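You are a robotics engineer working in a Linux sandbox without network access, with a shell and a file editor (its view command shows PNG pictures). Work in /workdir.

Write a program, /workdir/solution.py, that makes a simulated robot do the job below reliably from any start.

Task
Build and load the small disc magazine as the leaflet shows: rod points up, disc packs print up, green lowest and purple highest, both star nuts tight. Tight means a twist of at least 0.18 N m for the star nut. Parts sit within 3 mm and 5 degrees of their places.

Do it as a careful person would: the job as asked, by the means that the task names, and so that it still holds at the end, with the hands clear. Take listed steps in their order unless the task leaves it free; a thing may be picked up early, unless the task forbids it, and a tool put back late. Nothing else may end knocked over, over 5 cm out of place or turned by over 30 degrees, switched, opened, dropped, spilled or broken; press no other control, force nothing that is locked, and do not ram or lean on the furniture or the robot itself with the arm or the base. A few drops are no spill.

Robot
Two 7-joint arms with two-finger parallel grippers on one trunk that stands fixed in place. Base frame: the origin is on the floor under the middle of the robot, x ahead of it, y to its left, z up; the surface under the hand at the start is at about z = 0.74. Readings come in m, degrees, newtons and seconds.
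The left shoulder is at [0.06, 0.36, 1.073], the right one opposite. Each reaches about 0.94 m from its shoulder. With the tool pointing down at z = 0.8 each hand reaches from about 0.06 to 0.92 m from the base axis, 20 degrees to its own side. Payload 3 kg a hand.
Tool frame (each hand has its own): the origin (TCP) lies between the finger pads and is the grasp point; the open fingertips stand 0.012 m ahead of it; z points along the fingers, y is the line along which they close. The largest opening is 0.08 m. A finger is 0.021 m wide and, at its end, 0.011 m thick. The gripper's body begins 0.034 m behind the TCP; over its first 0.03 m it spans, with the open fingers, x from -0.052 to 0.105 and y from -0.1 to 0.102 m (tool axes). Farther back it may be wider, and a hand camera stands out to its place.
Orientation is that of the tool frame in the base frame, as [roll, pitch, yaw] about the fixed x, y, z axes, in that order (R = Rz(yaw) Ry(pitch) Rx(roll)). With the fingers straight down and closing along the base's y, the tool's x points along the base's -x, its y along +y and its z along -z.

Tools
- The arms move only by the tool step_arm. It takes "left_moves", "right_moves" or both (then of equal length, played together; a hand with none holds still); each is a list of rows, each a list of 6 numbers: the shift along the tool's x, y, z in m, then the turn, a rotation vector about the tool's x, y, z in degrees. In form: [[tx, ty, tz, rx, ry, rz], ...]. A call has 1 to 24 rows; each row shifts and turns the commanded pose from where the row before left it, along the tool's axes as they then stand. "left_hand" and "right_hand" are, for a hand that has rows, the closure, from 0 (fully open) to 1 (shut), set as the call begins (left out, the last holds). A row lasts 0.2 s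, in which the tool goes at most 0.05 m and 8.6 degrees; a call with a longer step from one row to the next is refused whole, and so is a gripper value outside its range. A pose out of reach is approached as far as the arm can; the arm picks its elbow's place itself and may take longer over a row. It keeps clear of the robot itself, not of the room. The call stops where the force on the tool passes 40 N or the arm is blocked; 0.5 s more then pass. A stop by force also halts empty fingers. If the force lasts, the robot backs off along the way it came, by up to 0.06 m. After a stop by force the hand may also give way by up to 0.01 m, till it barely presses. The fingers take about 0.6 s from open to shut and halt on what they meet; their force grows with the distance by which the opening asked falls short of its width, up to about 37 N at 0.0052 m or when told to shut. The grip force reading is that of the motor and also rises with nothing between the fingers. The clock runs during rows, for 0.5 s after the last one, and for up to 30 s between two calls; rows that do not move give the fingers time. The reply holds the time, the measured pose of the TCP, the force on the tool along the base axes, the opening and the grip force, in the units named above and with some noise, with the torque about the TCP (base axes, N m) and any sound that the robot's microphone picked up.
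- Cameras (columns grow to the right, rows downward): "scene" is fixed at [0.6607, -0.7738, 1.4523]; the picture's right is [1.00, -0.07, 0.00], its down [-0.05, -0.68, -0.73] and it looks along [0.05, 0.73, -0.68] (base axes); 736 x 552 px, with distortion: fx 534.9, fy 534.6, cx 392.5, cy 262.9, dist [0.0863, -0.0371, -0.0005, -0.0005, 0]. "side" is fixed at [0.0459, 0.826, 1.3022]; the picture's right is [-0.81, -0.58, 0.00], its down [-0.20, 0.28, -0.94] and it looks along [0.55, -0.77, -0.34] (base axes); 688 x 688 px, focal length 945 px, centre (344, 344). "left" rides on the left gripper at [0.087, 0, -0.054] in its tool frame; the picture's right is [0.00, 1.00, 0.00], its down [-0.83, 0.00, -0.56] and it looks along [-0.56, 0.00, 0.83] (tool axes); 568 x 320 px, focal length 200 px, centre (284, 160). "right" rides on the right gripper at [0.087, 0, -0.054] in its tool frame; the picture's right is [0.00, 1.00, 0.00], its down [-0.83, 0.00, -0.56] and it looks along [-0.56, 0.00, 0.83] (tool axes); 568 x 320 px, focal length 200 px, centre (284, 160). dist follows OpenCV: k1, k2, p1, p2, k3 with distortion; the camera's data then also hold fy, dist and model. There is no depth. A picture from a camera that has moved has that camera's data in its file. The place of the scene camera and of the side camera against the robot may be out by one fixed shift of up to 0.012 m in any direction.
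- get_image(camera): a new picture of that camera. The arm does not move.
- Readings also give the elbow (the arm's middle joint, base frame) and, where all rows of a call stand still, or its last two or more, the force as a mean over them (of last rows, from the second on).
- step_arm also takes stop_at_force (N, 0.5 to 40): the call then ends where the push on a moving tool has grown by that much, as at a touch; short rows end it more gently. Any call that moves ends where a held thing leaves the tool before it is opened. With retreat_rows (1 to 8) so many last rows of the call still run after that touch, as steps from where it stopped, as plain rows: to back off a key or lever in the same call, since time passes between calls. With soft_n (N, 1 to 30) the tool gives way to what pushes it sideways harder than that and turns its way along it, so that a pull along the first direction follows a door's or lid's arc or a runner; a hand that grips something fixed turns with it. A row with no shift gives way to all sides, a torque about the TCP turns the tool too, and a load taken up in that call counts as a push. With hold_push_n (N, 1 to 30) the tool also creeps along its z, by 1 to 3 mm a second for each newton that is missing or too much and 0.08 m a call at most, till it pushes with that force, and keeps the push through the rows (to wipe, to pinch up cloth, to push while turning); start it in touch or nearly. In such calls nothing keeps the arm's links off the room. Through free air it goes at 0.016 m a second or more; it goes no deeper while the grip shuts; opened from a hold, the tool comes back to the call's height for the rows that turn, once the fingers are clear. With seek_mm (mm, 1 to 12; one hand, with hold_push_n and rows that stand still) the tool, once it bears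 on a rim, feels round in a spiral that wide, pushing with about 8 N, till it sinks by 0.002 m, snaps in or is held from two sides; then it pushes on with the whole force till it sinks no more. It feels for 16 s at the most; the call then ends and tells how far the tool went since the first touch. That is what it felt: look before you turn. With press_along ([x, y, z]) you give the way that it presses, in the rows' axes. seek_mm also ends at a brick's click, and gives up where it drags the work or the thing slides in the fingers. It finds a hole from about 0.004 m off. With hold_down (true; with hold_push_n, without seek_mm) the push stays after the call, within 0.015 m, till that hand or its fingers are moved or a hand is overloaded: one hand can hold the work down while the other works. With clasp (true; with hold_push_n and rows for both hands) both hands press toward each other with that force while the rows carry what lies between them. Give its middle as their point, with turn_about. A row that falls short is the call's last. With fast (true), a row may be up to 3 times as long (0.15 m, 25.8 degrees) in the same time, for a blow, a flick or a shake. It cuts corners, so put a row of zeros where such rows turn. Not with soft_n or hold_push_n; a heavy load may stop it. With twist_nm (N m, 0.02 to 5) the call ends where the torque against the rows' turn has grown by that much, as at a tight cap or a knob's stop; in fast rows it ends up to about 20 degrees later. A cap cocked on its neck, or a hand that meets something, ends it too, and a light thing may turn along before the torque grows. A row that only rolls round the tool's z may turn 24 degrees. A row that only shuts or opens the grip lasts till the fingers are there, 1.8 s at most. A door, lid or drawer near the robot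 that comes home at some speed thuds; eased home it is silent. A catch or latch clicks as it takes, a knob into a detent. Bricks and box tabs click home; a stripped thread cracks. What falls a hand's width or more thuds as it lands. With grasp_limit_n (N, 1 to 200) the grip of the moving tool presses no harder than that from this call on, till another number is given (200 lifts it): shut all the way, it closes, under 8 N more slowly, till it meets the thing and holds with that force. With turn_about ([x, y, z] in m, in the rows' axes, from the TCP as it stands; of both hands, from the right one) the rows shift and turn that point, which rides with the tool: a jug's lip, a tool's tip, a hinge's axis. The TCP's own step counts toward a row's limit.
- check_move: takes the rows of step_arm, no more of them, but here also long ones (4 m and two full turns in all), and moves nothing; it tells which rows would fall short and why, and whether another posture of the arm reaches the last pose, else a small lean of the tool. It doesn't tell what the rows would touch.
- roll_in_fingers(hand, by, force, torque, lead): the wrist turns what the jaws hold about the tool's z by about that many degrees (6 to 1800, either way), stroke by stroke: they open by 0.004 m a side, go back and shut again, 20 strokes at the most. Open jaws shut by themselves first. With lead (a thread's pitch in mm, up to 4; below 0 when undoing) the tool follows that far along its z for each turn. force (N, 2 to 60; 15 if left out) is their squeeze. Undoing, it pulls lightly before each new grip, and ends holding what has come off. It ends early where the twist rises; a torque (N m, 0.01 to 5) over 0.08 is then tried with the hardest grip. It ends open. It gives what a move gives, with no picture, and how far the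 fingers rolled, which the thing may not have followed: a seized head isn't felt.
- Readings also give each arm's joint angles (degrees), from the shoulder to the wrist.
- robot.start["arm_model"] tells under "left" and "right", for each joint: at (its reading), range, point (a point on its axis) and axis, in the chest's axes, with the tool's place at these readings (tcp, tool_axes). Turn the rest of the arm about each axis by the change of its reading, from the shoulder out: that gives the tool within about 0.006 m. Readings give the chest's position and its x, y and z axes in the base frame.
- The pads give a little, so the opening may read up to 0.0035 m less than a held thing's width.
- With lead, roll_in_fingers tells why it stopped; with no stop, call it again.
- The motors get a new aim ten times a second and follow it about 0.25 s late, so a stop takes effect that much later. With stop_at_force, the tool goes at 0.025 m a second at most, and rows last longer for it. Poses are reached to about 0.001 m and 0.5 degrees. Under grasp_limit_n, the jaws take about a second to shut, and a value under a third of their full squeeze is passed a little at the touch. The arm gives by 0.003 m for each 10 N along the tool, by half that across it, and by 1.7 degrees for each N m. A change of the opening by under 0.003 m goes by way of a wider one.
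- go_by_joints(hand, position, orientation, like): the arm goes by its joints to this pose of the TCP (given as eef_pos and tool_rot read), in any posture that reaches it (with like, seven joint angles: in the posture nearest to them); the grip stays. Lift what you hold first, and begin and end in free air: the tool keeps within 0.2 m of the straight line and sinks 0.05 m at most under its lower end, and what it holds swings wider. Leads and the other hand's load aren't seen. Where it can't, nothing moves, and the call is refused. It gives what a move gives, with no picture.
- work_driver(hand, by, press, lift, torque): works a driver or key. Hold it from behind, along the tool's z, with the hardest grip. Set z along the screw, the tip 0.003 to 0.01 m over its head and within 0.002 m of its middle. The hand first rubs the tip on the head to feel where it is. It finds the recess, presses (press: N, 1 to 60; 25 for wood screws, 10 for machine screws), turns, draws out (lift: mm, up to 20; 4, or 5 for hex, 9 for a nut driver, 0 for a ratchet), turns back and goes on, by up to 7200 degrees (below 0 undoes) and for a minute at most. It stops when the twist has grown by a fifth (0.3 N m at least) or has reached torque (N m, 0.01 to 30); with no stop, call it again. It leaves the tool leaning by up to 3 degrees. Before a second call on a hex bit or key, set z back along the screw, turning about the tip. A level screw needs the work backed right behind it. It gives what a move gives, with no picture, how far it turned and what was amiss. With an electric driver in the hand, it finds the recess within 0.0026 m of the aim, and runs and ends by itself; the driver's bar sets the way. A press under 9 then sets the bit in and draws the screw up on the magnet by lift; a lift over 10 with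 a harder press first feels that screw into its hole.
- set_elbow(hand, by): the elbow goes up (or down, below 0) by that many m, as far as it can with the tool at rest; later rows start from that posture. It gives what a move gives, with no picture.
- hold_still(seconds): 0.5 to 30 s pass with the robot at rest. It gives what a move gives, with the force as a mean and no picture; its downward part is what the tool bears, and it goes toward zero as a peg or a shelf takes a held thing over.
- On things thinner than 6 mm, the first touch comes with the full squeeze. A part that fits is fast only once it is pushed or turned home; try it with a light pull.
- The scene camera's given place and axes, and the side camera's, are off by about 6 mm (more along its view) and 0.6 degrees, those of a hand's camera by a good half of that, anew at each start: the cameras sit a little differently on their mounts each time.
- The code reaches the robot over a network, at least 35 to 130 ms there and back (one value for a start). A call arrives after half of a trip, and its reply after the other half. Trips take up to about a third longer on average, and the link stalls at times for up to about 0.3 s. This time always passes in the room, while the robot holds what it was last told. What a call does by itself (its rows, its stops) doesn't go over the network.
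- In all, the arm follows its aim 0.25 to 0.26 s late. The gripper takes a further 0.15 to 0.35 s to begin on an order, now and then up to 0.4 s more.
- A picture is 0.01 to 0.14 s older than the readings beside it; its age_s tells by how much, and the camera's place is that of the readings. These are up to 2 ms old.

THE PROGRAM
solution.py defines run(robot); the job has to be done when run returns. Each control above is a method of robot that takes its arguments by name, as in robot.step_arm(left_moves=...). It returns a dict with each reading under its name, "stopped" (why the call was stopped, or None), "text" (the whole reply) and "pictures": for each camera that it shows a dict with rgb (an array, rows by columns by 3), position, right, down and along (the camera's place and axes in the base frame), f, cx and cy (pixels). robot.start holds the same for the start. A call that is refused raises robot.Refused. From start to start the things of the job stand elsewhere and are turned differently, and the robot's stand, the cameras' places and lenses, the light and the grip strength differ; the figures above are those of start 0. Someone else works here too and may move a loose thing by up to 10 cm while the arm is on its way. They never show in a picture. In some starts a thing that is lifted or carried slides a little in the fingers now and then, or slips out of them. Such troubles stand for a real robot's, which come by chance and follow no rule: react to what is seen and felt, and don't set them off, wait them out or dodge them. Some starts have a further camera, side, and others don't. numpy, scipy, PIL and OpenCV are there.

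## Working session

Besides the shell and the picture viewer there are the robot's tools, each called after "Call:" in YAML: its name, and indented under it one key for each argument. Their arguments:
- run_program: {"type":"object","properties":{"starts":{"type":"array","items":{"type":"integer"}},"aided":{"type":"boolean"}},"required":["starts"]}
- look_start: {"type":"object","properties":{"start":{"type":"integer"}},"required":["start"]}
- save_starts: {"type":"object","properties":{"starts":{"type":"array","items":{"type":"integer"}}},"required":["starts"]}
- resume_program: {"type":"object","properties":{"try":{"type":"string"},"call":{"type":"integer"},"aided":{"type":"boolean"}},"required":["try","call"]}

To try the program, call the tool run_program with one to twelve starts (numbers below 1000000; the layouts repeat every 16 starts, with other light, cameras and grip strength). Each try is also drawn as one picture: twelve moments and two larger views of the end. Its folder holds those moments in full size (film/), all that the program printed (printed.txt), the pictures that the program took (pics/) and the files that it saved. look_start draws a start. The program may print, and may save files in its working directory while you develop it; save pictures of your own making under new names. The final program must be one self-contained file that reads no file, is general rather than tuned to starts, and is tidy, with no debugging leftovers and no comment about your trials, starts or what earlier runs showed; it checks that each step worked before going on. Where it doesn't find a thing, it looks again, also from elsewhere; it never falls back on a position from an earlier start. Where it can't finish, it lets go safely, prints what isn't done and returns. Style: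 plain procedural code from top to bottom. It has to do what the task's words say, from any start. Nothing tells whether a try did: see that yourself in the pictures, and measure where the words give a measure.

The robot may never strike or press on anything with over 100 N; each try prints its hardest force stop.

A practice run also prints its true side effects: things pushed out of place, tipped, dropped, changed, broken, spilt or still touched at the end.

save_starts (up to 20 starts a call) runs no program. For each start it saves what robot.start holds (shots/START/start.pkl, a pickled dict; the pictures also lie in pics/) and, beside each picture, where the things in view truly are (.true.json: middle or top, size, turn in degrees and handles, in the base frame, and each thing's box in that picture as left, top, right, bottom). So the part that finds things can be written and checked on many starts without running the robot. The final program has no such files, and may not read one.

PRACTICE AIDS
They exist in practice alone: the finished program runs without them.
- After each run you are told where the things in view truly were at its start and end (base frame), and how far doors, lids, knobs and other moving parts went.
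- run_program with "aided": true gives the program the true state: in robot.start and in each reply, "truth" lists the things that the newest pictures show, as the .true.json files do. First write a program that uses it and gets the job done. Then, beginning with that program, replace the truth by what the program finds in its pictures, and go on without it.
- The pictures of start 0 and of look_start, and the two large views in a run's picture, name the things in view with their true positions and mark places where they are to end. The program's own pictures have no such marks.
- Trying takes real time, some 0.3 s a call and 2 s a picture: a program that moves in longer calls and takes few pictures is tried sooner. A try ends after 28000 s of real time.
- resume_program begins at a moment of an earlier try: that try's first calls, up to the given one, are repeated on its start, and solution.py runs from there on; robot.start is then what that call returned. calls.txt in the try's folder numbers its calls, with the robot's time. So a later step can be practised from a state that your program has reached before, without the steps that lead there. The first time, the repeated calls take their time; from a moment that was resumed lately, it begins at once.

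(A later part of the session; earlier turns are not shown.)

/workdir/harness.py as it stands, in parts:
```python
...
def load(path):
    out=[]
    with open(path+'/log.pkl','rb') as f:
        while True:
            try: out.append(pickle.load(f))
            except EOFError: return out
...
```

```bash
cd /workdir && cat p6.py; cat dev.py dev_solution.py harness.py
```

```text
# ---------------------------------------------------------------- taking a part and putting it down

def grasp(hand, name, frame, width):
    """Shuts the fingers on a part that is at that frame, and checks by their opening that they hold it."""
    held = squared(inv(tool_of(hand)) @ frame)
    set_jaws(hand, 0)
    print("DBG grip", name, hand, reading(hand, "width"), (held[:3, 3] * 1000).round(1), reading(hand, "contact_force"))
    if abs(reading(hand, "width") - width + 0.0012) > 0.0035:
        set_jaws(hand, width + 2 * GAP)
        raise Mishap("The fingers did not get hold of the %s." % name)
    state["things"].pop(name, None)
    state["in block"].discard(name)
    state["held"] = {"hand": hand, "name": name, "frame": held, "width": reading(hand, "width"), "opening": width + 2 * GAP}


def take(plan):
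    """Measures the part from above and again from close by, and grips it as planned."""
    name, hand, width = plan["name"], plan["hand"], plan["width"]
    print("DBG plan", name, hand, round(plan["ease"], 2), as_poses(hand, plan["take"]).round(3), as_poses(hand, plan["put"]).round(3), "handover" in plan, "t", state["reading"]["time"])
    planned = state["things"][name]
    grip = inv(planned) @ plan["take"]
    over = 0.035 * unit(UP - plan["take"][:3, 1] * plan["take"][2, 1])
    measure(name, look_from(hand, at_height(plan["take"], max(TRAVEL_HEIGHT, plan["take"][2, 3] + 0.05))))
    if norm((state["things"][name] - planned)[:2, 3]) > 0.004:
        raise Mishap("The %s lies a little off." % name)
    set_jaws(hand, width + 2 * GAP)
    state["failed"].append(plan["take"])
    approach(hand, shifted(state["things"][name] @ grip, over), width + 2 * GAP, obstacles([name]), 0)
    measure(name, look(hand))
    tool = state["things"][name] @ grip
    settle(hand, shifted(tool, over), tolerance=0.0008)
    if feel_to(hand, tool, 5) and norm((tool - tool_of(hand))[:3, 3]) > 0.003:
        raise Mishap("The fingers met something on their way to the %s." % name)
    settle(hand, tool, tolerance=0.0005)
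    grasp(hand, name, state["things"][name], width)
    state["failed"].pop()


def hand_over(giver, taker, grip, width):
    """Passes the held part to the other hand."""
    held = state["held"]
    hand, other = held["hand"], OTHER[held["hand"]]
    park(other)
    carry(giver)
    settle(hand, giver, tolerance=0.001)
    part = tool_of(hand) @ held["frame"]
    tool = min(part @ turn("z", np.array([-90, 90])) @ grip, key=lambda tool: norm(tool - taker))
    move(other, tool @ upright(0, 0, -0.07), **{other + "_hand": 1 - (width + 2 * GAP) / OPEN})
    settle(other, tool @ upright(0, 0, -0.04), tolerance=0.0008)
    try:
        if feel_to(other, tool, 5):
            raise Mishap("The hands did not meet as planned.")
        settle(other, tool, tolerance=0.0005)
        grasp(other, held["name"], part, width)
        set_jaws(hand, held["opening"])
        other = hand
    finally:
        move(other, tool_of(other) @ upright(0, 0, -0.07), 0.01)
    park(hand)


def fetch(plan):
    take(plan)
    if "handover" in plan:
        hand_over(*plan["handover"])
    carry(plan["put"])


def let_go(frame):
    held, state["held"] = state["held"], None
    note(held["name"], frame)
    set_jaws(held["hand"], held["opening"])
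    rise(held["hand"])


def put_down(tool):
    """Lowers the held part till the table bears it, and lets go."""
    held = state["held"]
    approach(held["hand"], tool, held["width"], obstacles(), 0.015)
    feel_to(held["hand"], shifted(tool, -0.01 * UP), 3, 0.003)
    let_go(at_rest(kind_of(held["name"]), tool_of(held["hand"]) @ held["frame"], np.inf))


def put_aside():
    """Sets the held part down on a free place of the table, upright if the grip allows."""
    held = state["held"]
    for pitch in (0, 90, -90, 180):
        goals = lying_goals(held["name"], turn("x", pitch))
        put = len(goals) and easiest(held["hand"], goals @ inv(held["frame"]), held["opening"], obstacles(), 0.001)
        if put:
            carry(put[1])
            return put_down(put[1])
    raise Stuck("There is no place to put the %s down." % held["name"])


def drag(plan):
    """Sets the shut fingertips on a part and draws it over the table."""
    name, hand, tool = plan["name"], plan["hand"], plan["take"]
    print("DBG drag", name, hand, as_poses(hand, tool).round(3), plan["pull"].round(3))
    measure(name, look_from(hand, at_height(tool, TRAVEL_HEIGHT)))
    set_jaws(hand, 0)
    state["failed"].append(tool)
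    approach(hand, tool, 0, obstacles([name]), 0.03)
    settle(hand, shifted(tool, 0.03 * UP), tolerance=0.001)
    if not feel_to(hand, shifted(tool, -0.012 * UP), 2.5, 0.003):
        give_up_place(name)
    goal = shifted(tool_of(hand), plan["pull"])
    move(hand, goal, 0.004, hold_push_n=3, press_along=(-goal[2, :3]).tolist())
    state["missing"][name] = shifted(state["things"].pop(name), plan["pull"])


def shift(plan):
    if "pull" in plan:
        return drag(plan)
    fetch(plan)
    put_down(plan["put"])
    state["shifted"].add(plan["name"])


# ---------------------------------------------------------------- fitting the parts

def insert(put, place):
    """Lowers the held part into its seat, feeling round for the way where it bears on a rim."""
    held = state["held"]
    hand, kind, frame = held["hand"], kind_of(held["name"]), held["frame"]
    seated, entry, guided = SEATING[kind]
    seat = seats(kind, hand)[place]
    yaw = heading(put @ frame) - heading(seat)
    tool = seat @ turn("z", yaw if is_round(kind) else 180 * round(yaw / 180)) @ inv(frame)
    prisms, lowest = obstacles(), -0.004
    while room(hand, shifted(tool, lowest * UP), held["opening"], prisms) < 0.0005 and lowest < guided - seated - 0.002:
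        lowest += 0.001
    approach(hand, tool, held["width"], prisms, entry - seated + 0.012)
    across = tool[:3, 1]
    for count in range(16):
        aside = np.sqrt(count) * (np.cross(across, UP) * np.cos(2.4 * count) * (0.0005 + 0.00003 * count) + across * np.sin(2.4 * count) * 0.0004)
        settle(hand, shifted(tool, aside + (entry - seated + 0.003) * UP), frame[:3, 3])
        touched = feel_to(hand, at_height(tool_of(hand), tool[2, 3] + lowest), 5, 0.003)
        print("DBG lower", held["name"], count, touched, (((tool_of(hand) @ frame) - seat)[:3, 3] * 1000).round(1), "lowest", round(lowest * 1000, 1), reading(hand, "contact_force"))
        if (tool_of(hand) @ frame)[2, 3] < TABLE + guided:
            return
        move(hand, at_height(tool_of(hand), tool[2, 3] + entry - seated + 0.003), 0.01)
    state["failed"].append(put)
    raise Mishap("The %s does not go in." % held["name"])


def screw_down(seat):
    """Rolls the held nut down its post till it is tight."""
    held, state["held"] = state["held"], None
    hand = held["hand"]
    state["missing"][held["name"]] = seat
    for _ in range(5):
        text = call("roll_in_fingers", hand=hand, by=1800, force=15, torque=0.25, lead=1.0)["text"]
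        above = (tool_of(hand) @ held["frame"] - seat)[2, 3]
        print("DBG roll", [line for line in text.split("\n") if not line.startswith(("left", "right", "chest"))], round(above * 1000, 1))
        if "rose to the torque" in text and above < 0.003:
            note(held["name"], state["missing"].pop(held["name"]))
            return rise(hand)
    raise Mishap("The %s does not get tight." % held["name"])


def install(plan):
    """Fits a part as planned, and checks in a picture that it sits in its place."""
    name, kind = plan["name"], kind_of(plan["name"])
    place = next(iter(seats(kind)))
    fetch(plan)
    hand = state["held"]["hand"]
    seat = seats(kind, hand)[place]
    insert(plan["put"], place)
    if kind == "nut":
        screw_down(seat)
    else:
        let_go(seat)
    support = matches(name, seat, look(hand), 2)[-1]
    print("DBG seated", name, round(support, 2))
    if support < 0.3:
        give_up_place(name)
    state["fitted"][name] = kind, place


def recover():
    """After a mishap: puts down what is held, lifts the hands and finds the parts that have gone astray."""
    if state["held"]:
        park(OTHER[state["held"]["hand"]])
        put_aside()
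    for hand in HANDS:
        rise(hand)
    for name in list(state["missing"]):
        kind, frame = kind_of(name), search(name)
        del state["missing"][name]
        note(name, frame)
        for place, seat in seats(kind).items() if kind not in ("block", "nut") else ():
            if is_upright(frame) and norm((frame - seat)[:3, 3]) < 0.003:
                state["fitted"][name] = kind, place


def plan_ahead(last_chance):
    """A plan that shifts a part that the growing magazine would put out of reach, or None."""
    base = state["things"]["base"]
    built = {rod: base @ upright(*hole, SEATING["rod"][0]) for rod, hole in zip(BLOCK_HOLES, ROD_HOLES)}
    for name in (*PACKS, "ring", "nut 1", "nut 2"):
        if name not in state["fitted"] and name not in state["shifted"]:
            later = dict(built, ring=base @ upright(0, 0, SEATING["ring"][0])) if kind_of(name) == "nut" else built
            fitting = plan_with(later, plan_fit, name)
            if fitting is None or fitting["ease"] < 1.2:
                plan = plan_shift(name) or (fitting is None and (last_chance or kind_of(name) != "nut") and plan_drag(name))
                if plan:
                    return plan
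    return None


def do_step(step):
    """Does the next thing that a step of the leaflet needs. True once the step is done."""
    recover()
    if len(state["fitted"]) > step:
        return True
    plan = step in (STEPS.index("rod"), STEPS.index("ring")) and plan_ahead(STEPS[step] == "ring")
    if plan:
        shift(plan)
        return False
    names = [name for name in state["things"] if kind_of(name) == STEPS[step] and name not in state["fitted"]]
    names = [name for name in names if name not in state["in block"] and not stands_on_table(state["things"][name])] or names
    plans = list(filter(None, map(plan_fit, names)))
    if plans:
        install(max(plans, key=lambda plan: plan["ease"]))
        return True
    plan = plan_remedy(names)
    if plan is None:
        raise Stuck("There is no way to take the %s." % STEPS[step])
    shift(plan)
    return False


def persist(action, *arguments):
    """Repeats an action till it is done, beginning again after each mishap."""
    for _ in range(14):
        try:
            if action(*arguments):
                return
        except Mishap as mishap:
            print(mishap)
    raise Stuck("Too many tries went wrong.")


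def clear_hands():
    if state["held"]:
        park(OTHER[state["held"]["hand"]])
        put_aside()
    for hand in HANDS:
        park(hand)
    return True


def run(robot):
    state.clear()
    state.update({"robot": robot, "reading": robot.start, "bases": {}, "fitted": {}, "missing": {}, "held": None,
                  "in block": set(BLOCK_HOLES), "shifted": set(), "failed": []})
    try:
        persist(find_everything)
        for step in range(len(STEPS)):
            persist(do_step, step)
        print("The magazine is built and loaded.")
    except (Stuck, robot.Refused) as problem:
        print(problem, "Not fitted: %s." % ", ".join(STEPS[len(state["fitted"]):]))
    try:
        persist(clear_hands)
    except (Stuck, robot.Refused) as problem:
        print(problem, "The hands could not be cleared.")
"""development driver: logging, injected drops, experiments"""
import sys,os,json,pickle,time,traceback
os.environ['OMP_NUM_THREADS']='1'
import numpy as np
from harness import Log
np.set_printoptions(suppress=True,linewidth=200)
NAME={'cylinder':'lift cylinder','plate':'lift plate','green':'fine disc pack','red':'medium disc pack','purple':'coarse disc pack','ring':'ring plate','nut':'star nut','block':'rod block','rod':'guide rod'}
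class Dropper(Log):
    def __init__(s,robot,P,seed,chance,wild,kinds):
        Log.__init__(s,robot);s.P=P;s.rng=np.random.default_rng(seed);s.chance=chance;s.wild=wild;s.kinds=kinds;s.seen=None;s.count=None;s.done=set();s.truth=None
    def get_image(s,**kw):
        r=Log.__getattr__(s,'get_image')(**kw)
        if r.get('truth'):s.truth=r['truth']
        return r
    def step_arm(s,**kw):
        P=s.P;raw=Log.__getattr__(s,'step_arm');held=P.state['held']
        if held is not s.seen:
            s.seen=held;s.count=None
            if held and held['name'] not in s.done and P.kind_of(held['name']) in s.kinds:
                s.done.add(held['name'])
                if s.rng.random()<s.chance:s.count=int(s.rng.integers(2,34))
        key=held and held['hand']+'_moves'
        if held and s.count is not None and key in kw and held['hand']+'_hand' not in kw:
            rows=kw[key];h=held['hand']
            if 'stop_at_force' in kw:s.count=1
            if s.count>len(rows):s.count-=len(rows)
            else:
                raw(**dict(kw,**{key:rows[:s.count]}));s.count=None;wild=s.rng.random()<s.wild and 'stop_at_force' not in kw and P.kind_of(held['name'])!='rod'
                if wild:
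                    up=P.tool_of(h)[2,:3];raw(**{key:[[*(up*.02).tolist(),0,0,0]]*int(s.rng.integers(3,5))})
                    a=float(s.rng.choice([-1,1])*s.rng.uniform(3,7));raw(**{key:[[0,0,0,0,a,0]]*7})
                raw(**{key:[[0.]*6],h+'_hand':max(0.,1-(held['width']+.008)/.08)});raw(**{key:[[0.]*6]*2})
                r=raw(**{key:[[0.]*6],h+'_hand':1.});P.print('DBG INJECT',held['name'],'wild' if wild else '',r[h+'_eef_pos'],r[h+'_width'])
                return r
        return raw(**kw)
def truth_of(robot,name,near=None):
    T=[t for t in robot.truth or [] if t['name']==NAME[name.split()[0]]]
    if near is not None and T:T=[min(T,key=lambda t:np.linalg.norm(np.array(t['centre'])-near))]
    return [{k:t[k] for k in t if k in('centre','tilt','yaw','foot_top_z')} for t in T]
def main(robot):
    import importlib,cv2,prog as P
    importlib.reload(P);cv2.setNumThreads(1)
    start=int(os.getcwd().split('start')[-1]) if 'start' in os.getcwd() else 0
    modes=json.load(open('/workdir/modes.json'));mode=modes.get(str(start),modes['default'])
    robot=Dropper(robot,P,start,mode.get('chance',0),mode.get('wild',0),mode.get('kinds',list(NAME)));t0=time.time();f=open('dbg.txt','w')
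    def p(*a):
        print('[%d]'%robot.n,*a,file=f,flush=True)
        if not str(a[0]).startswith('DBG'):print(str(a[0])[:150],*a[1:])
    P.print=p
    def snap(tag):
        pickle.dump({k:v for k,v in P.state.items() if k not in('robot','reading')},open('%s_%d.pkl'%(tag,robot.n),'wb'))
    search0,around0,step0=P.search,P.views_around,P.do_step
    def search(name):
        F=search0(name);m=(F@P.middle_of(P.kind_of(name)))[:3,3]
        p('DBG FOUND',name,m.round(4),'tilt',round(float(np.degrees(np.arccos(np.clip(F[2,2],-1,1)))),1),'truth',truth_of(robot,name,m));return F
    def around(hand,place):
        v=around0(hand,place)
        if P.state['missing']:snap('views')
        return v
    def step(k):
        snap('step');return step0(k)
    P.search,P.views_around,P.do_step=search,around,step
    try:
        if 'exp' in mode:importlib.import_module(mode['exp']).go(P,robot,mode,p)
        else:P.run(robot)
    except Exception:
        p('ERROR',traceback.format_exc()[-900:])
    p('DBG real time',round(time.time()-t0),'cwd',os.getcwd())
import sys; sys.path.insert(0,'/workdir')
def run(robot):
    import dev
    dev.main(robot)
import pickle, time
class Log:
    """development only: records every call and reply"""
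    def __init__(s, robot):
        s._r=robot; s.start=robot.start; s.Refused=robot.Refused; s._f=open('log.pkl','wb'); s.n=0; s.last=robot.start
        pickle.dump(('start',{},robot.start),s._f)
    def __getattr__(s,name):
        def call(**kw):
            s.n+=1
            r=getattr(s._r,name)(**kw)
            s.last=r
            pickle.dump((name,kw,r),s._f); s._f.flush()
            return r
        return call
def load(path):
    out=[]
    with open(path+'/log.pkl','rb') as f:
        while True:
            try: out.append(pickle.load(f))
            except EOFError: return out
def pictures(path):
    """(camera, readings, picture, truth)"""
    out=[];rd=None
    for n,kw,r in load(path):
        if 'left_eef_pos' in r: rd=r
        if n=='get_image': out.append((kw['camera'],rd,r['pictures'][kw['camera']],r.get('truth')))
    return out
```

```bash
cd /workdir && ls runs | tail -14; cat modes.json; for s in 51 53 54; do echo "=== $s"; cut -c1-230 runs/020_*start$s/dbg.txt | head -70; done
```

```text
018_start47
019_start19
020_start48
020_start49
020_start50
020_start51
020_start52
020_start53
020_start54
020_start55
020_start56
020_start57
020_start60
020_start62
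{"default":{"chance":0.6,"wild":0.4},
"50":{"exp":"exp2","leans":[1,1,1,1,45,45,1]},
"51":{"exp":"exp2","leans":[25,25,45,45,25,1,20]},
"48":{},"52":{},"57":{}}
=== 51
[23] DBG base left [ 0.7304 -0.0305  0.74  ] 0.01 [0.8, 0.83, 0.87, 0.77, 0.88, 0.89, 0.91, 0.88] [-1.1  1.8  4.6 -0.8 10.9 -1.6  0.8]
[36] ERROR Traceback (most recent call last):
  File "/workdir/dev.py", line 64, in main
    if 'exp' in mode:importlib.import_module(mode['exp']).go(P,robot,mode,p)
                     ~~~~~~~~~~~~~~~~~~~~~~~~~~~~~~~~~~~~~~~^^^^^^^^^^^^^^^^
  File "/workdir/exp2.py", line 4, in go
    P.find_everything()
    ~~~~~~~~~~~~~~~~~^^
  File "/workdir/prog.py", line 777, in find_everything
    calibrate(hand, state["things"]["base"], views)
    ~~~~~~~~~^^^^^^^^^^^^^^^^^^^^^^^^^^^^^^^^^^^^^^
  File "/workdir/prog.py", line 741, in calibrate
    raise Mishap("The %s hand's pictures of the base do not agree." % hand)
prog.Mishap: The right hand's pictures of the base do not agree.

[36] DBG real time 85 cwd /workdir/runs/020_start51
=== 53
[23] DBG base left [0.7301 0.0695 0.74  ] -0.02 [0.77, 0.86, 0.87, 0.75, 0.89, 0.87, 0.9, 0.89] [-2.2 -0.1  4.1 -0.5  5.1 -1.3 -2.5]
[36] DBG base right [0.73   0.0701 0.74  ] -0.07 [0.88, 0.86, 0.87, 0.75, 0.88, 0.87, 0.89, 0.87] [ 3.6 -3.7  3.  -3.5  1.  -0.  -2.5]
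[36] DBG plan cylinder left 2.52 [  0.569   0.      0.79    0.     -0.    -80.   ] [   0.73     0.069    0.803    0.      -0.    -115.022] False t 66.2
[39] DBG measure cylinder [-0.1 -0.7] 1.0
[42] DBG measure cylinder [0.3 0.3] 0.89
[47] DBG grip cylinder left 0.0066 [-0.5 -0.  50.4] [0.8, 0.1, -0.8]
[55] DBG INJECT cylinder  [0.7301, 0.0707, 0.8202] 0.0002
[55] The cylinder slipped out of the fingers.
[69] DBG search cylinder [0.73  0.07  0.787] [0.59 0.64 0.51 0.53 0.65] [0.7301 0.0695 0.7655] [0. 0. 1.]
[69] DBG FOUND cylinder [0.7301 0.0695 0.7655] tilt 0.0 truth [{'centre': [0.73, 0.07, 0.772], 'yaw': -154.0, 'tilt': 0, 'foot_top_z': [0.748, 0.797]}]
[69] DBG plan plate left 2.59 [  0.676   0.235   0.757   0.     -0.    -55.   ] [  0.73    0.069   0.805   0.     -0.    -65.022] False t 133.0
[71] DBG measure plate [ 0.1 -0.2] 1.0
[74] DBG measure plate [-0.2  0.7] 0.81
[82] DBG grip plate left 0.0487 [ 0.9 -0.  17.3] [-0.3, -0.5, -0.3]
[92] DBG lower plate 0 True [0.1 0.6 0.4] lowest -2.0 [0.3, 0.0, -1.1]
[96] DBG seated plate 0.71
[96] DBG plan ring left 2.49 [  0.661  -0.072   0.754   0.     -0.    -76.842] [  0.635   0.265   0.755   0.     -0.    -60.   ] False t 193.5
[98] DBG measure ring [0.2 0. ] 1.0
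[101] DBG measure ring [ 0.2 -0. ] 0.97
[106] DBG grip ring left 0.0576 [39.9 -0.  14.8] [0.2, -0.5, 1.6]
[112] DBG INJECT ring  [0.636, 0.264, 0.7915] 0.0
[112] The ring slipped out of the fingers.
[126] DBG search ring [0.616 0.299 0.781] [1.   1.   1.   0.72 0.13] [0.6156 0.2986 0.7446] [0. 0. 1.]
[126] DBG FOUND ring [0.6156 0.2986 0.7446] tilt 0.0 truth [{'centre': [0.616, 0.299, 0.745], 'yaw': 120.0, 'tilt': 0, 'foot_top_z': [0.74, 0.75]}]
[126] DBG plan rod 1 left 3.25 [  0.802   0.221   0.838   0.     -0.    -54.815] [  0.748   0.095   0.841   0.     -0.    -65.022] False t 246.1
[128] DBG measure rod 1 [-1.  -2.1] 0.58
[128] The rod 1 is not seen where it should be.
[140] DBG search rod 1 [0.801 0.219 0.797] [0.9  0.61 0.81 0.82 0.22 0.14 0.17 0.11] [0.8169 0.2466 0.797 ] [ 0.  0. -1.]
[140] DBG FOUND rod 1 [0.8169 0.2466 0.797 ] tilt 180.0 truth [{'centre': [0.817, 0.247, 0.801], 'yaw': -120.0, 'tilt': 0, 'foot_top_z': [0.748, 0.854]}]
[140] DBG plan rod 1 left 0.89 [   0.817    0.247    0.823    0.      -0.    -109.05 ] [ 0.748  0.095  0.843  9.847 -1.74  79.978] True t 287.9
[142] DBG measure rod 1 [0.1 0.5] 0.98
[146] DBG measure rod 1 [-2.  -4.5] 0.82
[154] DBG grip rod 1 left 0.009 [ -0.7   0.  -22.4] [-0.5, -0.1, 1.0]
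[159] The right arm fell short of its aim.
[166] DBG plan rod 1 left 1.62 [  0.706   0.36    0.818   0.     -0.    -45.   ] [ 0.748  0.095  0.843  9.847 -1.74  79.978] True t 365.0
[168] DBG measure rod 1 [-5.2  5.5] 0.94
[168] The rod 1 lies a little off.
[168] DBG plan rod 1 left 1.62 [  0.701   0.365   0.818   0.     -0.    -43.62 ] [ 0.748  0.095  0.843  9.847 -1.74  79.978] True t 368.8
[170] DBG measure rod 1 [-0.1  0.1] 0.93
[173] DBG measure rod 1 [ 0.3 -0.3] 0.79
[177] DBG grip rod 1 left 0.0091 [ -0.1   0.  -28.4] [0.3, 0.1, -0.3]
[182] The right arm fell short of its aim.
[189] DBG plan rod 1 left 1.62 [  0.705   0.36    0.818  -0.      0.    -44.901] [ 0.748  0.095  0.843  9.847 -1.74  79.978] True t 411.6
[191] DBG measure rod 1 [-0.3  0.3] 0.92
[194] DBG measure rod 1 [ 0.9 -0.9] 0.78
[199] DBG grip rod 1 left 0.009 [  0.2   0.  -28.1] [0.6, 0.6, 0.4]
[204] The right arm fell short of its aim.
[211] DBG plan rod 1 left 1.62 [  0.705   0.36    0.818   0.     -0.    -45.1  ] [ 0.748  0.095  0.843  9.847 -1.74  79.978] True t 455.4
[213] DBG measure rod 1 [-1.3  1.4] 0.94
[216] DBG measure rod 1 [ 0.5 -0.6] 0.81
[220] DBG grip rod 1 left 0.0087 [  0.5  -0.  -28.7] [0.1, 0.2, 0.2]
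[226] The right arm fell short of its aim.
[233] DBG plan rod 1 left 1.62 [  0.705   0.36    0.818  -0.      0.    -44.5  ] [ 0.748  0.095  0.843  9.847 -1.74  79.978] True t 498.2
[235] DBG measure rod 1 [-0.9  0.5] 0.92
[238] DBG measure rod 1 [ 0.5 -0.3] 0.82
[246] DBG grip rod 1 left 0.0092 [  0.2  -0.  -28.6] [-1.0, 0.5, -0.5]
[251] The right arm fell short of its aim.
[258] DBG plan rod 1 left 1.62 [  0.705   0.36    0.818  -0.      0.    -45.2  ] [ 0.748  0.095  0.843  9.847 -1.74  79.978] True t 545.8
[260] DBG measure rod 1 [-1.1  0.1] 0.92
[263] DBG measure rod 1 [ 0.7 -0.3] 0.81
[268] DBG grip rod 1 left 0.0093 [  0.4  -0.  -28.8] [0.7, -0.4, 0.5]
[273] The right arm fell short of its aim.
[280] DBG plan rod 1 left 1.62 [  0.705   0.359   0.818   0.     -0.    -44.999] [ 0.748  0.095  0.843  9.847 -1.74  79.978] True t 590.1
[282] DBG measure rod 1 [-0.7  0.5] 0.93
[285] DBG measure rod 1 [-0.  -0.2] 0.84
[291] DBG grip rod 1 left 0.0092 [ -0.    0.  -28.5] [1.6, 0.5, 0.4]
[297] The right arm fell short of its aim.
[304] DBG plan rod 1 left 1.62 [  0.706   0.36    0.818   0.      0.    -44.901] [ 0.748  0.095  0.843  9.847 -1.74  79.978] True t 636.6
[306] DBG measure rod 1 [-0.8 -0.4] 0.93
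[309] DBG measure rod 1 [ 0.4 -0.2] 0.87
=== 54
[23] DBG base left [ 0.7302 -0.0301  0.74  ] -0.08 [0.8, 0.84, 0.87, 0.74, 0.88, 0.88, 0.9, 0.87] [ 0.   2.   4.4 -5.7 10.  -8.   1.5]
[36] DBG base right [ 0.7299 -0.0304  0.74  ] -0.04 [0.77, 0.87, 0.88, 0.77, 0.87, 0.89, 0.92, 0.88] [-4.1  0.4 -5.1 -3.7 -0.1 -7.9 -0.7]
[36] DBG plan cylinder left 2.54 [  0.765   0.231   0.79    0.     -0.    -45.   ] [  0.73   -0.03    0.803   0.     -0.    -65.076] False t 63.6
[39] DBG measure cylinder [-0.9  0.7] 0.97
[42] DBG measure cylinder [-3.  3.] 0.0
[42] The cylinder is not seen where it should be.
[56] DBG search cylinder [0.764 0.232 0.758] [0.95 0.15] [0.7794 0.2935 0.7565] [-0.  0.  1.]
[68] DBG search cylinder [0.779 0.294 0.757] [0.98 0.16] [0.7793 0.2934 0.7565] [-0.  0.  1.]
[68] DBG FOUND cylinder [0.7793 0.2934 0.7565] tilt 0.0 truth [{'centre': [0.779, 0.293, 0.764], 'yaw': 178.0, 'tilt': 0, 'foot_top_z': [0.74, 0.789]}]
[68] DBG plan cylinder left 2.54 [  0.779   0.293   0.79   -0.     -0.    -51.927] [  0.73   -0.03    0.803   0.     -0.    -65.076] False t 142.7
[70] DBG measure cylinder [ 0.6 -0.2] 0.99
[73] DBG measure cylinder [-0.8  0.2] 0.92
[81] DBG grip cylinder left 0.0063 [-0.4  0.  51.3] [0.0, -0.1, -0.9]
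[89] DBG INJECT cylinder wild [0.7588, 0.1592, 0.9176] 0.0
[89] The cylinder slipped out of the fingers.
[101] DBG search cylinder [0.752 0.17  0.886] [0.71 0.69 0.59 0.24] [0.722  0.2184 0.7525] [ 0.533 -0.846 -0.   ]
[113] DBG search cylinder [0.722 0.218 0.752] [0.69 0.66 0.22] [0.7214 0.2193 0.7525] [ 0.538 -0.843 -0.   ]
[113] DBG FOUND cylinder [0.7214 0.2193 0.7525] tilt 90.0 truth [{'centre': [0.718, 0.225, 0.753], 'yaw': -148.0, 'tilt': 90, 'foot_top_z': [0.735, 0.771]}]
[113] DBG plan cylinder left 1.56 [  0.722   0.219   0.756   1.121  -1.754 -57.423] [ 0.615  0.135  0.79   0.    -0.    90.   ] True t 243.6
[115] DBG measure cylinder [ 0.6 -0.8] 0.65
[118] DBG measure cylinder [-0.   0.1] 0.67
[122] DBG grip cylinder left 0.0242 [18.3  0.   4.1] [-0.4, 0.0, 0.5]
[127] The right arm fell short of its aim.
[134] DBG plan cylinder left 1.62 [  0.721   0.33    0.753  -0.064   0.077 -50.   ] [ 0.615  0.135  0.79   0.    -0.    90.   ] True t 312.3
[136] DBG measure cylinder [-0.6 -0.7] 0.76
[139] DBG measure cylinder [0.1 0.1] 0.73
[145] DBG grip cylinder left 0.0248 [18.1  0.   1.6] [0.7, 0.1, 0.3]
[149] The right arm fell short of its aim.
[156] DBG plan cylinder left 1.62 [  0.721   0.329   0.753   0.064  -0.077 -50.   ] [ 0.615  0.135  0.79   0.    -0.    90.   ] True t 379.4
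[158] DBG measure cylinder [-2.4 -1.1] 0.74
[161] DBG measure cylinder [-0.2  0.1] 0.7
[164] DBG grip cylinder left 0.0245 [18.  0.  1.] [0.3, -0.1, 0.1]
[167] The cylinder slipped out of the fingers.
[181] DBG search cylinder [0.71  0.295 0.795] [0.71 0.68 0.13] [0.7274 0.3127 0.7525] [ 0.686 -0.727 -0.   ]
[181] DBG FOUND cylinder [0.7274 0.3127 0.7525] tilt 90.0 truth [{'centre': [0.723, 0.317, 0.753], 'yaw': -137.0, 'tilt': 90, 'foot_top_z': [0.735, 0.771]}]
[181] DBG plan cylinder left 1.61 [  0.728   0.312   0.753  -0.423   0.449 -46.675] [ 0.615  0.135  0.79   0.    -0.    90.   ] True t 441.5
[183] DBG measure cylinder [ 0.8 -0.7] 0.62
[186] DBG measure cylinder [-0.2  0.2] 0.7
[191] DBG grip cylinder left 0.0249 [18.2 -0.   1.1] [0.0, -0.1, -0.7]
[197] The right arm fell short of its aim.
[204] DBG plan cylinder left 1.62 [  0.721   0.33    0.753  -0.     -0.    -49.7  ] [ 0.615  0.135  0.79   0.    -0.    90.   ] True t 512.2
[206] DBG measure cylinder [0.6 0.3] 0.74
[209] DBG measure cylinder [-0.3 -0.1] 0.71
[214] DBG grip cylinder left 0.0247 [18.2 -0.   1.1] [-0.6, 0.4, -0.3]
[220] The right arm fell short of its aim.
[227] DBG plan cylinder left 1.62 [  0.721   0.329   0.753   0.064  -0.077 -50.1  ] [ 0.615  0.135  0.79   0.    -0.    90.   ] True t 579.5
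[229] DBG measure cylinder [0.5 1.1] 0.76
[232] DBG measure cylinder [-0.6  0.2] 0.73
[237] DBG grip cylinder left 0.0246 [18.1 -0.   0.8] [0.5, 0.3, -0.4]
[242] The right arm fell short of its aim.
[249] DBG plan cylinder left 1.62 [  0.72    0.33    0.753   0.065  -0.076 -49.8  ] [ 0.615  0.135  0.79   0.    -0.    90.   ] True t 644.9
[251] DBG measure cylinder [ 0.7 -0.1] 0.75
[254] DBG measure cylinder [ 0.  -0.1] 0.73
[257] DBG grip cylinder left 0.0249 [17.7 -0.   0.4] [0.1, -0.1, 0.0]
[262] The right arm fell short of its aim.
[269] DBG plan cylinder left 1.62 [  0.72    0.329   0.753   0.      0.    -50.3  ] [ 0.615  0.135  0.79   0.    -0.    90.   ] True t 708.2
[271] DBG measure cylinder [0.1 0.7] 0.72
[274] DBG measure cylinder [-0.2 -0. ] 0.74
[278] DBG grip cylinder left 0.0245 [18.2 -0.   0.6] [0.6, -0.2, 0.3]
[283] The right arm fell short of its aim.
[290] DBG plan cylinder left 1.62 [  0.721   0.33    0.753   0.064  -0.077 -50.1  ] [ 0.615  0.135  0.79   0.    -0.    90.   ] True t 775.5
[292] DBG measure cylinder [0.  1.2] 0.74
[295] DBG measure cylinder [-0.2 -0.3] 0.74
[298] DBG grip cylinder left 0.0247 [17.8 -0.   1.1] [0.3, -0.3, 0.1]
[302] The right arm fell short of its aim.
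[309] DBG plan cylinder left 1.62 [  0.72    0.33    0.753   0.129  -0.153 -49.9  ] [ 0.615  0.135  0.79   0.    -0.    90.   ] True t 838.3
[311] DBG measure cylinder [0.3 0.2] 0.71
[314] DBG measure cylinder [-0.1  0.2] 0.7
[317] DBG grip cylinder left 0.0247 [17.8 -0.   1.6] [0.5, 0.5, -0.6]
[322] The right arm fell short of its aim.
```

```bash
cd /workdir && cat showlog.py pp.py sheet.py exp1.py | head -120; cat t10.py
```

```text
import sys, numpy as np
from harness import load
np.set_printoptions(suppress=True,linewidth=220,precision=4)
L=load(sys.argv[1]); a,b=int(sys.argv[2]),int(sys.argv[3])
for i,(n,kw,r) in enumerate(L):
    if a<=i<=b:
        h='left' if 'left_moves' in kw or kw.get('hand')=='left' or kw.get('camera')=='left' else 'right'
        k={x:(len(y) if x.endswith('moves') else y) for x,y in kw.items()}
        if h+'_eef_pos' in r:
            print(i,n,k,'t',r['time'],r[h+'_eef_pos'],r[h+'_tool_rot'],'F',r[h+'_contact_force'],'T',r[h+'_torque'],'w',r[h+'_width'],r['stopped'])
        else: print(i,n,k)
import sys,numpy as np
from harness import load
from sheet import sheet
L=load(sys.argv[1]); ims=[]
for a in sys.argv[4:]:
    n,kw,r=L[int(a)]; ims.append(r['pictures'][kw['camera']]['rgb'])
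sheet(ims,'v/a.png',int(sys.argv[2]),float(sys.argv[3]))
import sys,pickle,numpy as np,cv2
def sheet(ims,out,cols=2,scale=1.6):
    ims=[cv2.resize(i,None,fx=scale,fy=scale,interpolation=cv2.INTER_CUBIC) for i in ims]
    h=max(i.shape[0] for i in ims);w=max(i.shape[1] for i in ims)
    rows=(len(ims)+cols-1)//cols
    W=np.zeros((rows*h,cols*w,3),np.uint8)
    for k,i in enumerate(ims):
        W[k//cols*h:k//cols*h+i.shape[0],k%cols*w:k%cols*w+i.shape[1]]=i
    cv2.imwrite(out,W[...,::-1])
import sys; sys.path.insert(0,'/workdir')
from harness import Log
import numpy as np, time
from scipy.spatial.transform import Rotation as R
import prog_v1 as P
np.set_printoptions(suppress=True,linewidth=200,precision=3)
DOWN=np.diag([-1.,1,-1])
def F(p):
    f=np.eye(4); f[:3,3]=p[:3]; f[:3,:3]=(R.from_rotvec([p[3],p[4],0],degrees=True)*R.from_euler('z',p[5],degrees=True)).as_matrix()@DOWN; return f
def cur(h):
    f=np.eye(4); f[:3,3]=P.reading(h,'eef_pos'); f[:3,:3]=R.from_euler('xyz',P.reading(h,'tool_rot'),degrees=True).as_matrix(); return f
def V(h,f,j7=-45):
    z=f[:3,2]; n=np.hypot(z[0],z[1])+1e-12; lean=np.array([z[1],-z[0],0])/n*np.degrees(np.arctan2(n,-z[2]))
    m=R.from_rotvec(-lean,degrees=True).as_matrix()@f[:3,:3]@DOWN
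    return P.unwound(h,[*f[:3,3],lean[0],lean[1],np.degrees(np.arctan2(m[1,0],m[0,0]))],j7)
def rows(h,f):
    a,b=V(h,cur(h),P.reading(h,'joint angles')[6]),V(h,f)
    n=int(max(np.linalg.norm(a[:3]-b[:3])/0.04,np.abs(a[3:]-b[3:]).sum()/8))+1
    fr=[F(p) for p in np.linspace(a,b,n+1)]; out=[]
    for u,v in zip(fr,fr[1:]):
        d=np.linalg.inv(u)@v; out.append([*d[:3,3],*R.from_matrix(d[:3,:3]).as_rotvec(degrees=True)])
    return np.array(out).tolist()+[[0]*6]*2
def go(h,f,tag=''):
    rr=rows(h,f)
    for i in range(0,len(rr),24):
        r=P.call('step_arm',**{h+'_moves':rr[i:i+24]})
        if r['stopped']: break
    d=np.linalg.inv(f)@cur(h)
    print(tag,h,'err',(d[:3,3]*1000).round(1),R.from_matrix(d[:3,:3]).as_rotvec(degrees=True).round(1),P.reading(h,'joint angles'),P.reading(h,'elbow'),(r['stopped'] or '')[:90],file=out,flush=True)
def run(robot):
    global out
    out=open('dbg.txt','w'); robot=Log(robot); P.print=lambda *a:print(*a,file=out,flush=True)
    P.state.update(robot=robot, reading=robot.start, mounts={}, bases={}, things={}, fitted={}, held=None)
    P.find_everything()
    import pickle; pickle.dump(P.state['mounts'],open('mounts.pkl','wb'))
    P.park('left');P.park('right')
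    # hand model pictures
    go('left',F([0.58,0.2,1.08,-65,0,-90]))
    for yaw in (0,-45,-90,45,90,135,180):
        go('right',F([0.58,-0.08,1.02,0,0,yaw]),'yaw%d'%yaw); P.call('get_image',camera='left')
    go('right',F([0.7,-0.1,0.95,0,-30,20])); P.call('get_image',camera='left'); P.call('get_image',camera='scene')
    P.park('left')
    go('right',F([0.5,-0.42,1.05,0,0,0]))
    go('left',F([0.7,0.1,0.95,0,-30,-20])); go('right',F([0.58,-0.2,1.08,65,0,90]));P.call('get_image',camera='right'); P.call('get_image',camera='scene')
    go('right',F([0.5,-0.42,1.05,0,0,0]))
    # handover family
    for a,yaw in ((45,-90),(65,-90),(90,-90),(105,-90),(90,0),(105,0),(65,0),(45,0),(65,90),(90,90)):
        go('left',F([0.64,0.0,1.0,-a,0,yaw]),'tilt %d twist %d'%(a,yaw))
    go('left',F([0.5,0.42,1.05,0,0,0]))
    for name in ('ring','plate','nut 1','green','cylinder'):
        plan=P.plan_move(name,[P.state['things'][name]],False); h=plan['hand']; o='left' if h=='right' else 'right'; s=P.HANDS[h]
        held=P.take(name,plan)
        if held is None: continue
        back=cur(h)
        go(h,F([0.62,0.0,1.0,-90*s,0,-90*s]),name)
        go(o,F([0.62,-0.07*s,1.0,90*s,0,0]),name); P.call('get_image',camera=o)
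        go(o,F([0.62,-0.03*s,1.0,90*s,0,0]),name); P.call('get_image',camera=o)
        go(o,F([0.62,-0.1*s,1.0,90*s,0,0]),name)
        go(o,F([0.5,-0.42*s,1.05,0,0,0])); go(h,back)
        P.put_down(name,dict(plan,put=plan['take']),held,None)
        P.park(h)
import prog
from prog import *
from data import *
import types,time,sys,pickle,os
np.set_printoptions(suppress=True,linewidth=200,precision=3)
NAME={'cylinder':'lift cylinder','plate':'lift plate','green':'fine disc pack','red':'medium disc pack','purple':'coarse disc pack','ring':'ring plate','nut':'star nut','block':'rod block'}
BY=[-.03,.17,.07,-.03,.07,.07,-.03,-.13,-.03,-.13,.02,.02,-.03,-.03,.02,.07]
def world(s):
    f=f'v/world{s}.pkl'
    if not os.path.exists(f):
        st=harness.load(f'runs/0{12 if s<8 else 13}_start{s}')[0][2]; st=dict(st); st.pop('pictures')
        state.update(robot=types.SimpleNamespace(start=st),reading=st,mounts={})
        views=[]
        for c,rd,p,t in survey(s):
            if c in HANDS: state['reading']=rd; views.append(as_view(c,p))
        map_table(views)
        pickle.dump((st,truths(s),state['bare'],state['far edge']),open(f,'wb'))
    st,T,bare,edge=pickle.load(open(f,'rb'))
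    B=upright(.73,BY[s],TABLE)
    state.clear(); state.update({"robot":types.SimpleNamespace(start=st),"reading":st,"mounts":{},"bases":{'left':B,'right':B},"fitted":{},"missing":{},"held":None,"in block":set(BLOCK_HOLES),"shifted":set(),"failed":[],"things":{'base':B},"bare":bare,"far edge":edge})
    n=0
    for t in T:
        k=[k for k,m in NAME.items() if m==t['name']]
        if not k:continue
        k=k[0];F=upright(*t['centre'][:2],TABLE,t['yaw']+(90 if k=='ring' else 0))
        if k=='nut':n+=1;k='nut %d'%n
        note(k,F)
def show(p):
    if p is None:return None
    h=p['hand'];a=as_poses(h,p['take']);b=as_poses(OTHER[h] if 'handover' in p else h,p['put'])
    return '%s:%s e%.1f l%d y%d>l%d y%d%s'%(p['name'],h[0],p['ease'],norm(a[3:5]).round(),a[5],norm(b[3:5]).round(),b[5],' HO' if 'handover' in p else '')
out=[]
def teleport(plan):
    name=plan['name'];F=state['things'][name]
    if 'handover' in plan: G=plan['put']@inv(plan['handover'][2])
    else: G=plan['put']@squared(inv(plan['take'])@F)
    state['in block'].discard(name);return G
def m_shift(plan):
    if 'pull' in plan:
        note(plan['name'],shifted(state['things'][plan['name']],plan['pull']));out.append('DRAG %s %s %s'%(plan['name'],plan['pull'].round(2),as_poses(plan['hand'],plan['take'])[3:].round()));return
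    G=at_rest(kind_of(plan['name']),teleport(plan),np.inf);note(plan['name'],G);state['shifted'].add(plan['name']);out.append('SHIFT '+show(plan)+' to %s'%G[:2,3].round(2))
def m_install(plan):
    name=plan['name'];kind=kind_of(name);place,seat=next(iter(seats(kind).items()));teleport(plan)
    note(name,seat);state['fitted'][name]=kind,place
    if plan['ease']<1.5 or 'handover' in plan:out.append(show(plan))
prog.shift=m_shift;prog.install=m_install;prog.recover=lambda:None
if __name__=='__main__':
  for s in map(int,sys.argv[1:]) if sys.argv[1:] else range(16):
    world(s);t0=time.time();out.clear()
    try:
        for step in range(12):persist(do_step,step)
    except Stuck as e:out.append('STUCK %s'%e)
    print(s,round(time.time()-t0),'; '.join(out),flush=True)
```

```bash
cd /workdir && cat > sl.py <<'E'
import sys, numpy as np
from harness import load
np.set_printoptions(suppress=True,linewidth=220,precision=4)
L=load(sys.argv[1]); a,b=int(sys.argv[2]),int(sys.argv[3])
for i,(n,kw,r) in enumerate(L):
    if a<=i<=b:
        h='left' if 'left_moves' in kw or kw.get('hand')=='left' or kw.get('camera')=='left' else 'right'
        k={x:(len(y) if x.endswith('moves') else y) for x,y in kw.items()}
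        if h+'_eef_pos' in r:
            print(i,k,r[h+'_eef_pos'],r[h+'_tool_rot'],'J',r[h+'_joint angles'],'E',r[h+'_elbow'],'F',r[h+'_contact_force'],r['stopped'])
            if len(sys.argv)>4: print('   ',[l for l in r['text'].split('\n') if not l.startswith(('left','right','chest','time'))])
        else: print(i,n,k)
E
python sl.py runs/020_start53 154 162 t; python sl.py runs/020_start54 122 129 t;  grep -n "fell short" runs/020_start62/dbg.txt | head -2; head -40 runs/0*_start*/dbg.txt 2>/dev/null | grep -i "twist\|cylinder l\|cylinder r" | head -20
```

```text
154 {'left_moves': 1, 'left_hand': 1.0} [0.8152, 0.2425, 0.8238] [180.0, 0.0, 63.8] J [-16.8, 67.1, 43.7, 63.9, -44.7, 64.8, -89.7] E [0.3758, 0.3951, 1.1386] F [-0.5, -0.1, 1.0] None
    []
155 {'left_moves': 3} [0.8143, 0.243, 0.8431] [179.9, 0.1, 63.8] J [-17.3, 65.1, 44.2, 64.8, -43.8, 65.8, -89.8] E [0.371, 0.4006, 1.152] F [-0.4, -0.6, -1.0] None
    []
156 {'left_moves': 5} [0.8145, 0.2431, 0.9473] [180.0, 0.1, 63.8] J [-18.4, 58.0, 48.4, 62.8, -41.0, 74.9, -91.1] E [0.3608, 0.3949, 1.197] F [0.3, -0.1, -0.5] None
    []
157 {'left_moves': 22} [0.6415, 0.0002, 1.0004] [93.7, 89.7, 4.0] J [-46.6, 93.5, 84.6, 114.6, 3.3, 21.6, -99.7] E [0.3347, 0.5339, 1.0463] F [-0.5, 1.1, 0.5] None
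    []
158 {'left_moves': 3, 'stop_at_force': 8} [0.6401, -0.0005, 1.0003] [-25.0, 89.8, -115.2] J [-46.4, 92.5, 84.3, 114.4, 5.9, 22.3, -101.2] E [0.3355, 0.5315, 1.049] F [-0.3, 0.0, -0.6] None
    []
159 {'right_moves': 15, 'right_hand': 0.7749999999999999} [0.628, -0.1385, 1.0007] [90.3, 0.0, 169.8] J [-6.7, 21.6, 10.6, 123.0, 98.6, 78.9, -55.5] E [0.2527, -0.3653, 1.3367] F [-0.2, 0.6, 0.5] None
    []
160 {'right_moves': 13} [0.4995, -0.4202, 1.0509] [179.7, 0.2, 179.9] J [-15.8, -16.8, 7.5, 139.9, 3.0, 56.5, -10.0] E [0.0526, -0.3475, 1.3981] F [-0.4, 0.4, 0.5] None
    []
161 {'left_moves': 24} [0.7048, 0.3605, 0.8606] [179.7, 0.1, 130.0] J [-23.9, 35.2, 25.9, 105.3, -21.4, 44.0, -36.6] E [0.2958, 0.4246, 1.2881] F [-0.5, 0.3, -0.5] None
    []
162 {'left_moves': 4} [0.7034, 0.361, 0.8376] [-179.8, 0.0, 130.0] J [-23.2, 37.7, 24.9, 104.9, -22.1, 42.4, -36.3] E [0.3079, 0.4294, 1.2754] F [0.3, 0.2, -0.7] None
    []
122 {'left_moves': 1, 'left_hand': 1.0} [0.7218, 0.2176, 0.7565] [178.0, 0.1, 122.3] J [-15.1, 54.6, 31.1, 93.5, -40.7, 42.1, -21.8] E [0.3579, 0.3983, 1.1992] F [-0.4, 0.0, 0.5] None
    []
123 {'left_moves': 3} [0.7222, 0.217, 0.7769] [178.0, 0.2, 122.2] J [-15.8, 52.2, 32.1, 94.5, -39.6, 43.4, -22.3] E [0.3577, 0.3953, 1.21] F [0.7, 0.5, 0.2] None
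    []
124 {'left_moves': 1} [0.7222, 0.2179, 0.7927] [178.0, 0.1, 122.3] J [-16.4, 50.5, 32.9, 95.2, -38.6, 44.5, -22.9] E [0.3496, 0.3962, 1.2201] F [0.2, 0.8, -0.4] None
    []
125 {'left_moves': 19} [0.6394, 0.0004, 1.0009] [179.8, 45.2, 89.5] J [-38.5, 56.7, 74.9, 110.3, -20.9, 31.9, -57.5] E [0.3275, 0.4688, 1.2309] F [0.3, -1.0, -0.9] None
    []
126 {'left_moves': 3, 'stop_at_force': 8} [0.6395, 0.0006, 0.9995] [179.8, 45.2, 89.5] J [-38.4, 56.7, 74.7, 110.3, -21.0, 31.8, -57.5] E [0.328, 0.4681, 1.2287] F [-0.7, -0.4, 0.3] None
    []
127 {'right_moves': 12, 'right_hand': 0.8} [0.6389, -0.0751, 1.0677] [135.4, 0.0, 179.6] J [-9.0, 13.6, 28.7, 110.8, 47.4, 51.8, -10.1] E [0.2093, -0.3428, 1.362] F [0.3, -0.4, 0.1] None
    []
128 {'right_moves': 10} [0.5003, -0.4202, 1.0475] [179.5, 0.0, -179.9] J [-26.8, -17.0, 18.1, 139.8, 6.9, 56.6, -13.3] E [0.0567, -0.3304, 1.397] F [0.2, -0.8, -0.2] None
    []
129 {'left_moves': 23} [0.7191, 0.3297, 0.7944] [179.8, 0.0, 130.0] J [-27.5, 48.4, 33.5, 98.9, -36.7, 44.0, -25.6] E [0.3321, 0.4491, 1.2307] F [-0.3, 0.2, 0.0] None
    []
42:[200] The right arm fell short of its aim.
50:[222] The right arm fell short of its aim.
[38] DBG plan cylinder left 2.51 [  0.666   0.201   0.79    0.     -0.    -60.   ] [  0.73   -0.031   0.802   0.     -0.    -65.039] t 66.3
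[38] DBG plan cylinder left 2.51 [  0.666   0.201   0.79    0.     -0.    -60.   ] [  0.73   -0.031   0.802   0.     -0.    -65.059] t 66.7
[87] DBG plan cylinder left 2.09 [  0.838   0.159   0.791   0.     -5.    -15.   ] [  0.73    0.17    0.803   0.     -5.    -90.009] t 162.5
[52] DBG plan cylinder left 2.51 [  0.569   0.001   0.79    0.     -0.    -80.   ] [  0.73    0.071   0.802  -0.     -0.    -65.089] t 105.8
[40] DBG plan cylinder right 2.51 [ 0.641  0.148  0.79   0.    -0.    85.   ] [ 0.731 -0.03   0.802 -0.    -0.    65.088] t 68.6
[49] DBG plan cylinder right 2.51 [ 0.622  0.096  0.79   0.    -0.    85.   ] [ 0.731 -0.03   0.802 -0.    -0.    65.088] t 104.5
[56] DBG shift cylinder left 3.25 [  0.692   0.234   0.77    0.     -0.    -55.   ] [  0.57  -0.12   0.77  -0.    -0.   -90.  ]
[75] DBG plan cylinder right 2.51 [ 0.57  -0.12   0.79   0.    -0.    69.701] [ 0.73  -0.13   0.802 -0.    -0.    64.996] t 146.5
[53] DBG plan cylinder right 2.51 [ 0.653  0.13   0.79   0.    -0.    85.   ] [ 0.73  -0.03   0.802 -0.    -0.    64.995] t 106.2
[40] DBG plan cylinder left 2.51 [  0.564   0.291   0.79    0.     -0.    -55.   ] [  0.73    0.07    0.802   0.     -0.    -65.011] t 71.5
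[59] DBG plan cylinder left 2.51 [  0.598  -0.016   0.79    0.     -0.    -80.   ] [  0.729   0.07    0.802   0.     -0.    -65.034] t 121.8
[56] DBG plan cylinder left 2.51 [  0.765   0.231   0.79    0.     -0.    -45.   ] [  0.73   -0.029   0.802  -0.     -0.    -65.021] t 103.7
[36] DBG plan cylinder right 2.34 [ 0.799 -0.075  0.791 -0.    -5.    20.   ] [ 0.731 -0.13   0.803 -0.    -5.    90.03 ] t 66.0
[115] DBG shift cylinder left 3.25 [  0.693   0.235   0.77    0.     -0.    -55.   ] [  0.57  -0.21   0.77  -0.    -0.   -90.  ]
[138] DBG plan cylinder right 2.51 [ 0.572 -0.212  0.79   0.    -0.    59.899] [ 0.73  -0.13   0.802 -0.    -0.    65.001] t 230.3
[58] DBG shift cylinder left 0.66 [  0.872   0.23    0.772   6.    -10.     -0.   ] [  0.57   -0.066   0.772  12.    -10.    -90.   ]
[79] DBG plan cylinder left 2.51 [  0.564  -0.06    0.79    0.     -0.    -85.3  ] [  0.731   0.019   0.802   0.     -0.    -65.054] t 155.2
[104] DBG plan cylinder left 2.51 [  0.639   0.147   0.79    0.     -0.    -65.   ] [  0.731   0.02    0.802   0.     -0.    -65.011] t 189.2
[57] DBG plan cylinder right 2.48 [ 0.65   0.045  0.79  -0.    -0.    20.   ] [ 0.73  -0.031  0.802  0.     0.    64.962] t 113.7
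[79] DBG plan cylinder right 2.51 [ 0.777 -0.183  0.79   0.    -0.    60.   ] [ 0.73  -0.03   0.802  0.    -0.    64.955] t 154.9
```

```bash
cd /workdir && python sl.py runs/020_start51 23 36; python pp.py runs/020_start51 3 0.9 8 10 26 28 30 32 34 36
```

```text
23 get_image {'camera': 'left'}
24 {'left_moves': 16} [0.5011, 0.4204, 1.0495] [-179.8, 0.0, -179.7] J [-24.2, -16.8, 15.7, 139.7, 5.6, 56.7, -12.0] E [0.0561, 0.3328, 1.4003] F [0.2, -1.1, -0.3] None
25 {'right_moves': 14, 'right_hand': 0.0} [0.7299, -0.0308, 0.9234] [179.7, 0.0, 146.1] J [24.2, 44.6, 2.8, 73.9, -2.0, 61.3, 61.0] E [0.3147, -0.2425, 1.2401] F [1.0, 1.0, 0.9] None
26 get_image {'camera': 'right'}
27 {'right_moves': 12, 'right_hand': 0.0} [0.6848, -0.0553, 0.9291] [-179.8, 19.9, -153.9] J [13.5, 28.0, 12.7, 109.1, -13.1, 24.1, 8.7] E [0.2682, -0.2883, 1.3127] F [-0.3, -0.2, -0.1] None
28 get_image {'camera': 'right'}
29 {'right_moves': 7, 'right_hand': 0.0} [0.7303, -0.0309, 0.91] [-179.9, 0.0, -138.9] J [15.3, 46.8, 15.6, 73.6, -13.0, 61.2, -8.7] E [0.3291, -0.2601, 1.2312] F [-0.6, 1.0, -0.1] None
30 get_image {'camera': 'right'}
31 {'right_moves': 12, 'right_hand': 0.0} [0.7292, -0.0311, 0.9099] [-179.9, 0.0, -63.7] J [7.2, 49.1, 27.6, 73.6, -23.1, 62.8, -79.1] E [0.3387, -0.2873, 1.2239] F [1.2, 0.4, -0.6] None
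32 get_image {'camera': 'right'}
33 {'right_moves': 15, 'right_hand': 0.0} [0.6816, -0.0447, 0.9208] [-179.7, -20.0, 16.2] J [-8.2, 35.5, 37.9, 105.8, -45.6, 31.6, -139.0] E [0.301, -0.3412, 1.2936] F [-0.5, -0.9, 0.4] None
34 get_image {'camera': 'right'}
35 {'right_moves': 15, 'right_hand': 0.0} [0.6292, -0.0306, 0.9799] [179.7, -0.2, -63.9] J [1.2, 28.1, 33.6, 98.5, -17.9, 59.1, -75.0] E [0.2697, -0.3102, 1.3205] F [-1.6, -0.4, 0.4] None
36 get_image {'camera': 'right'}
```

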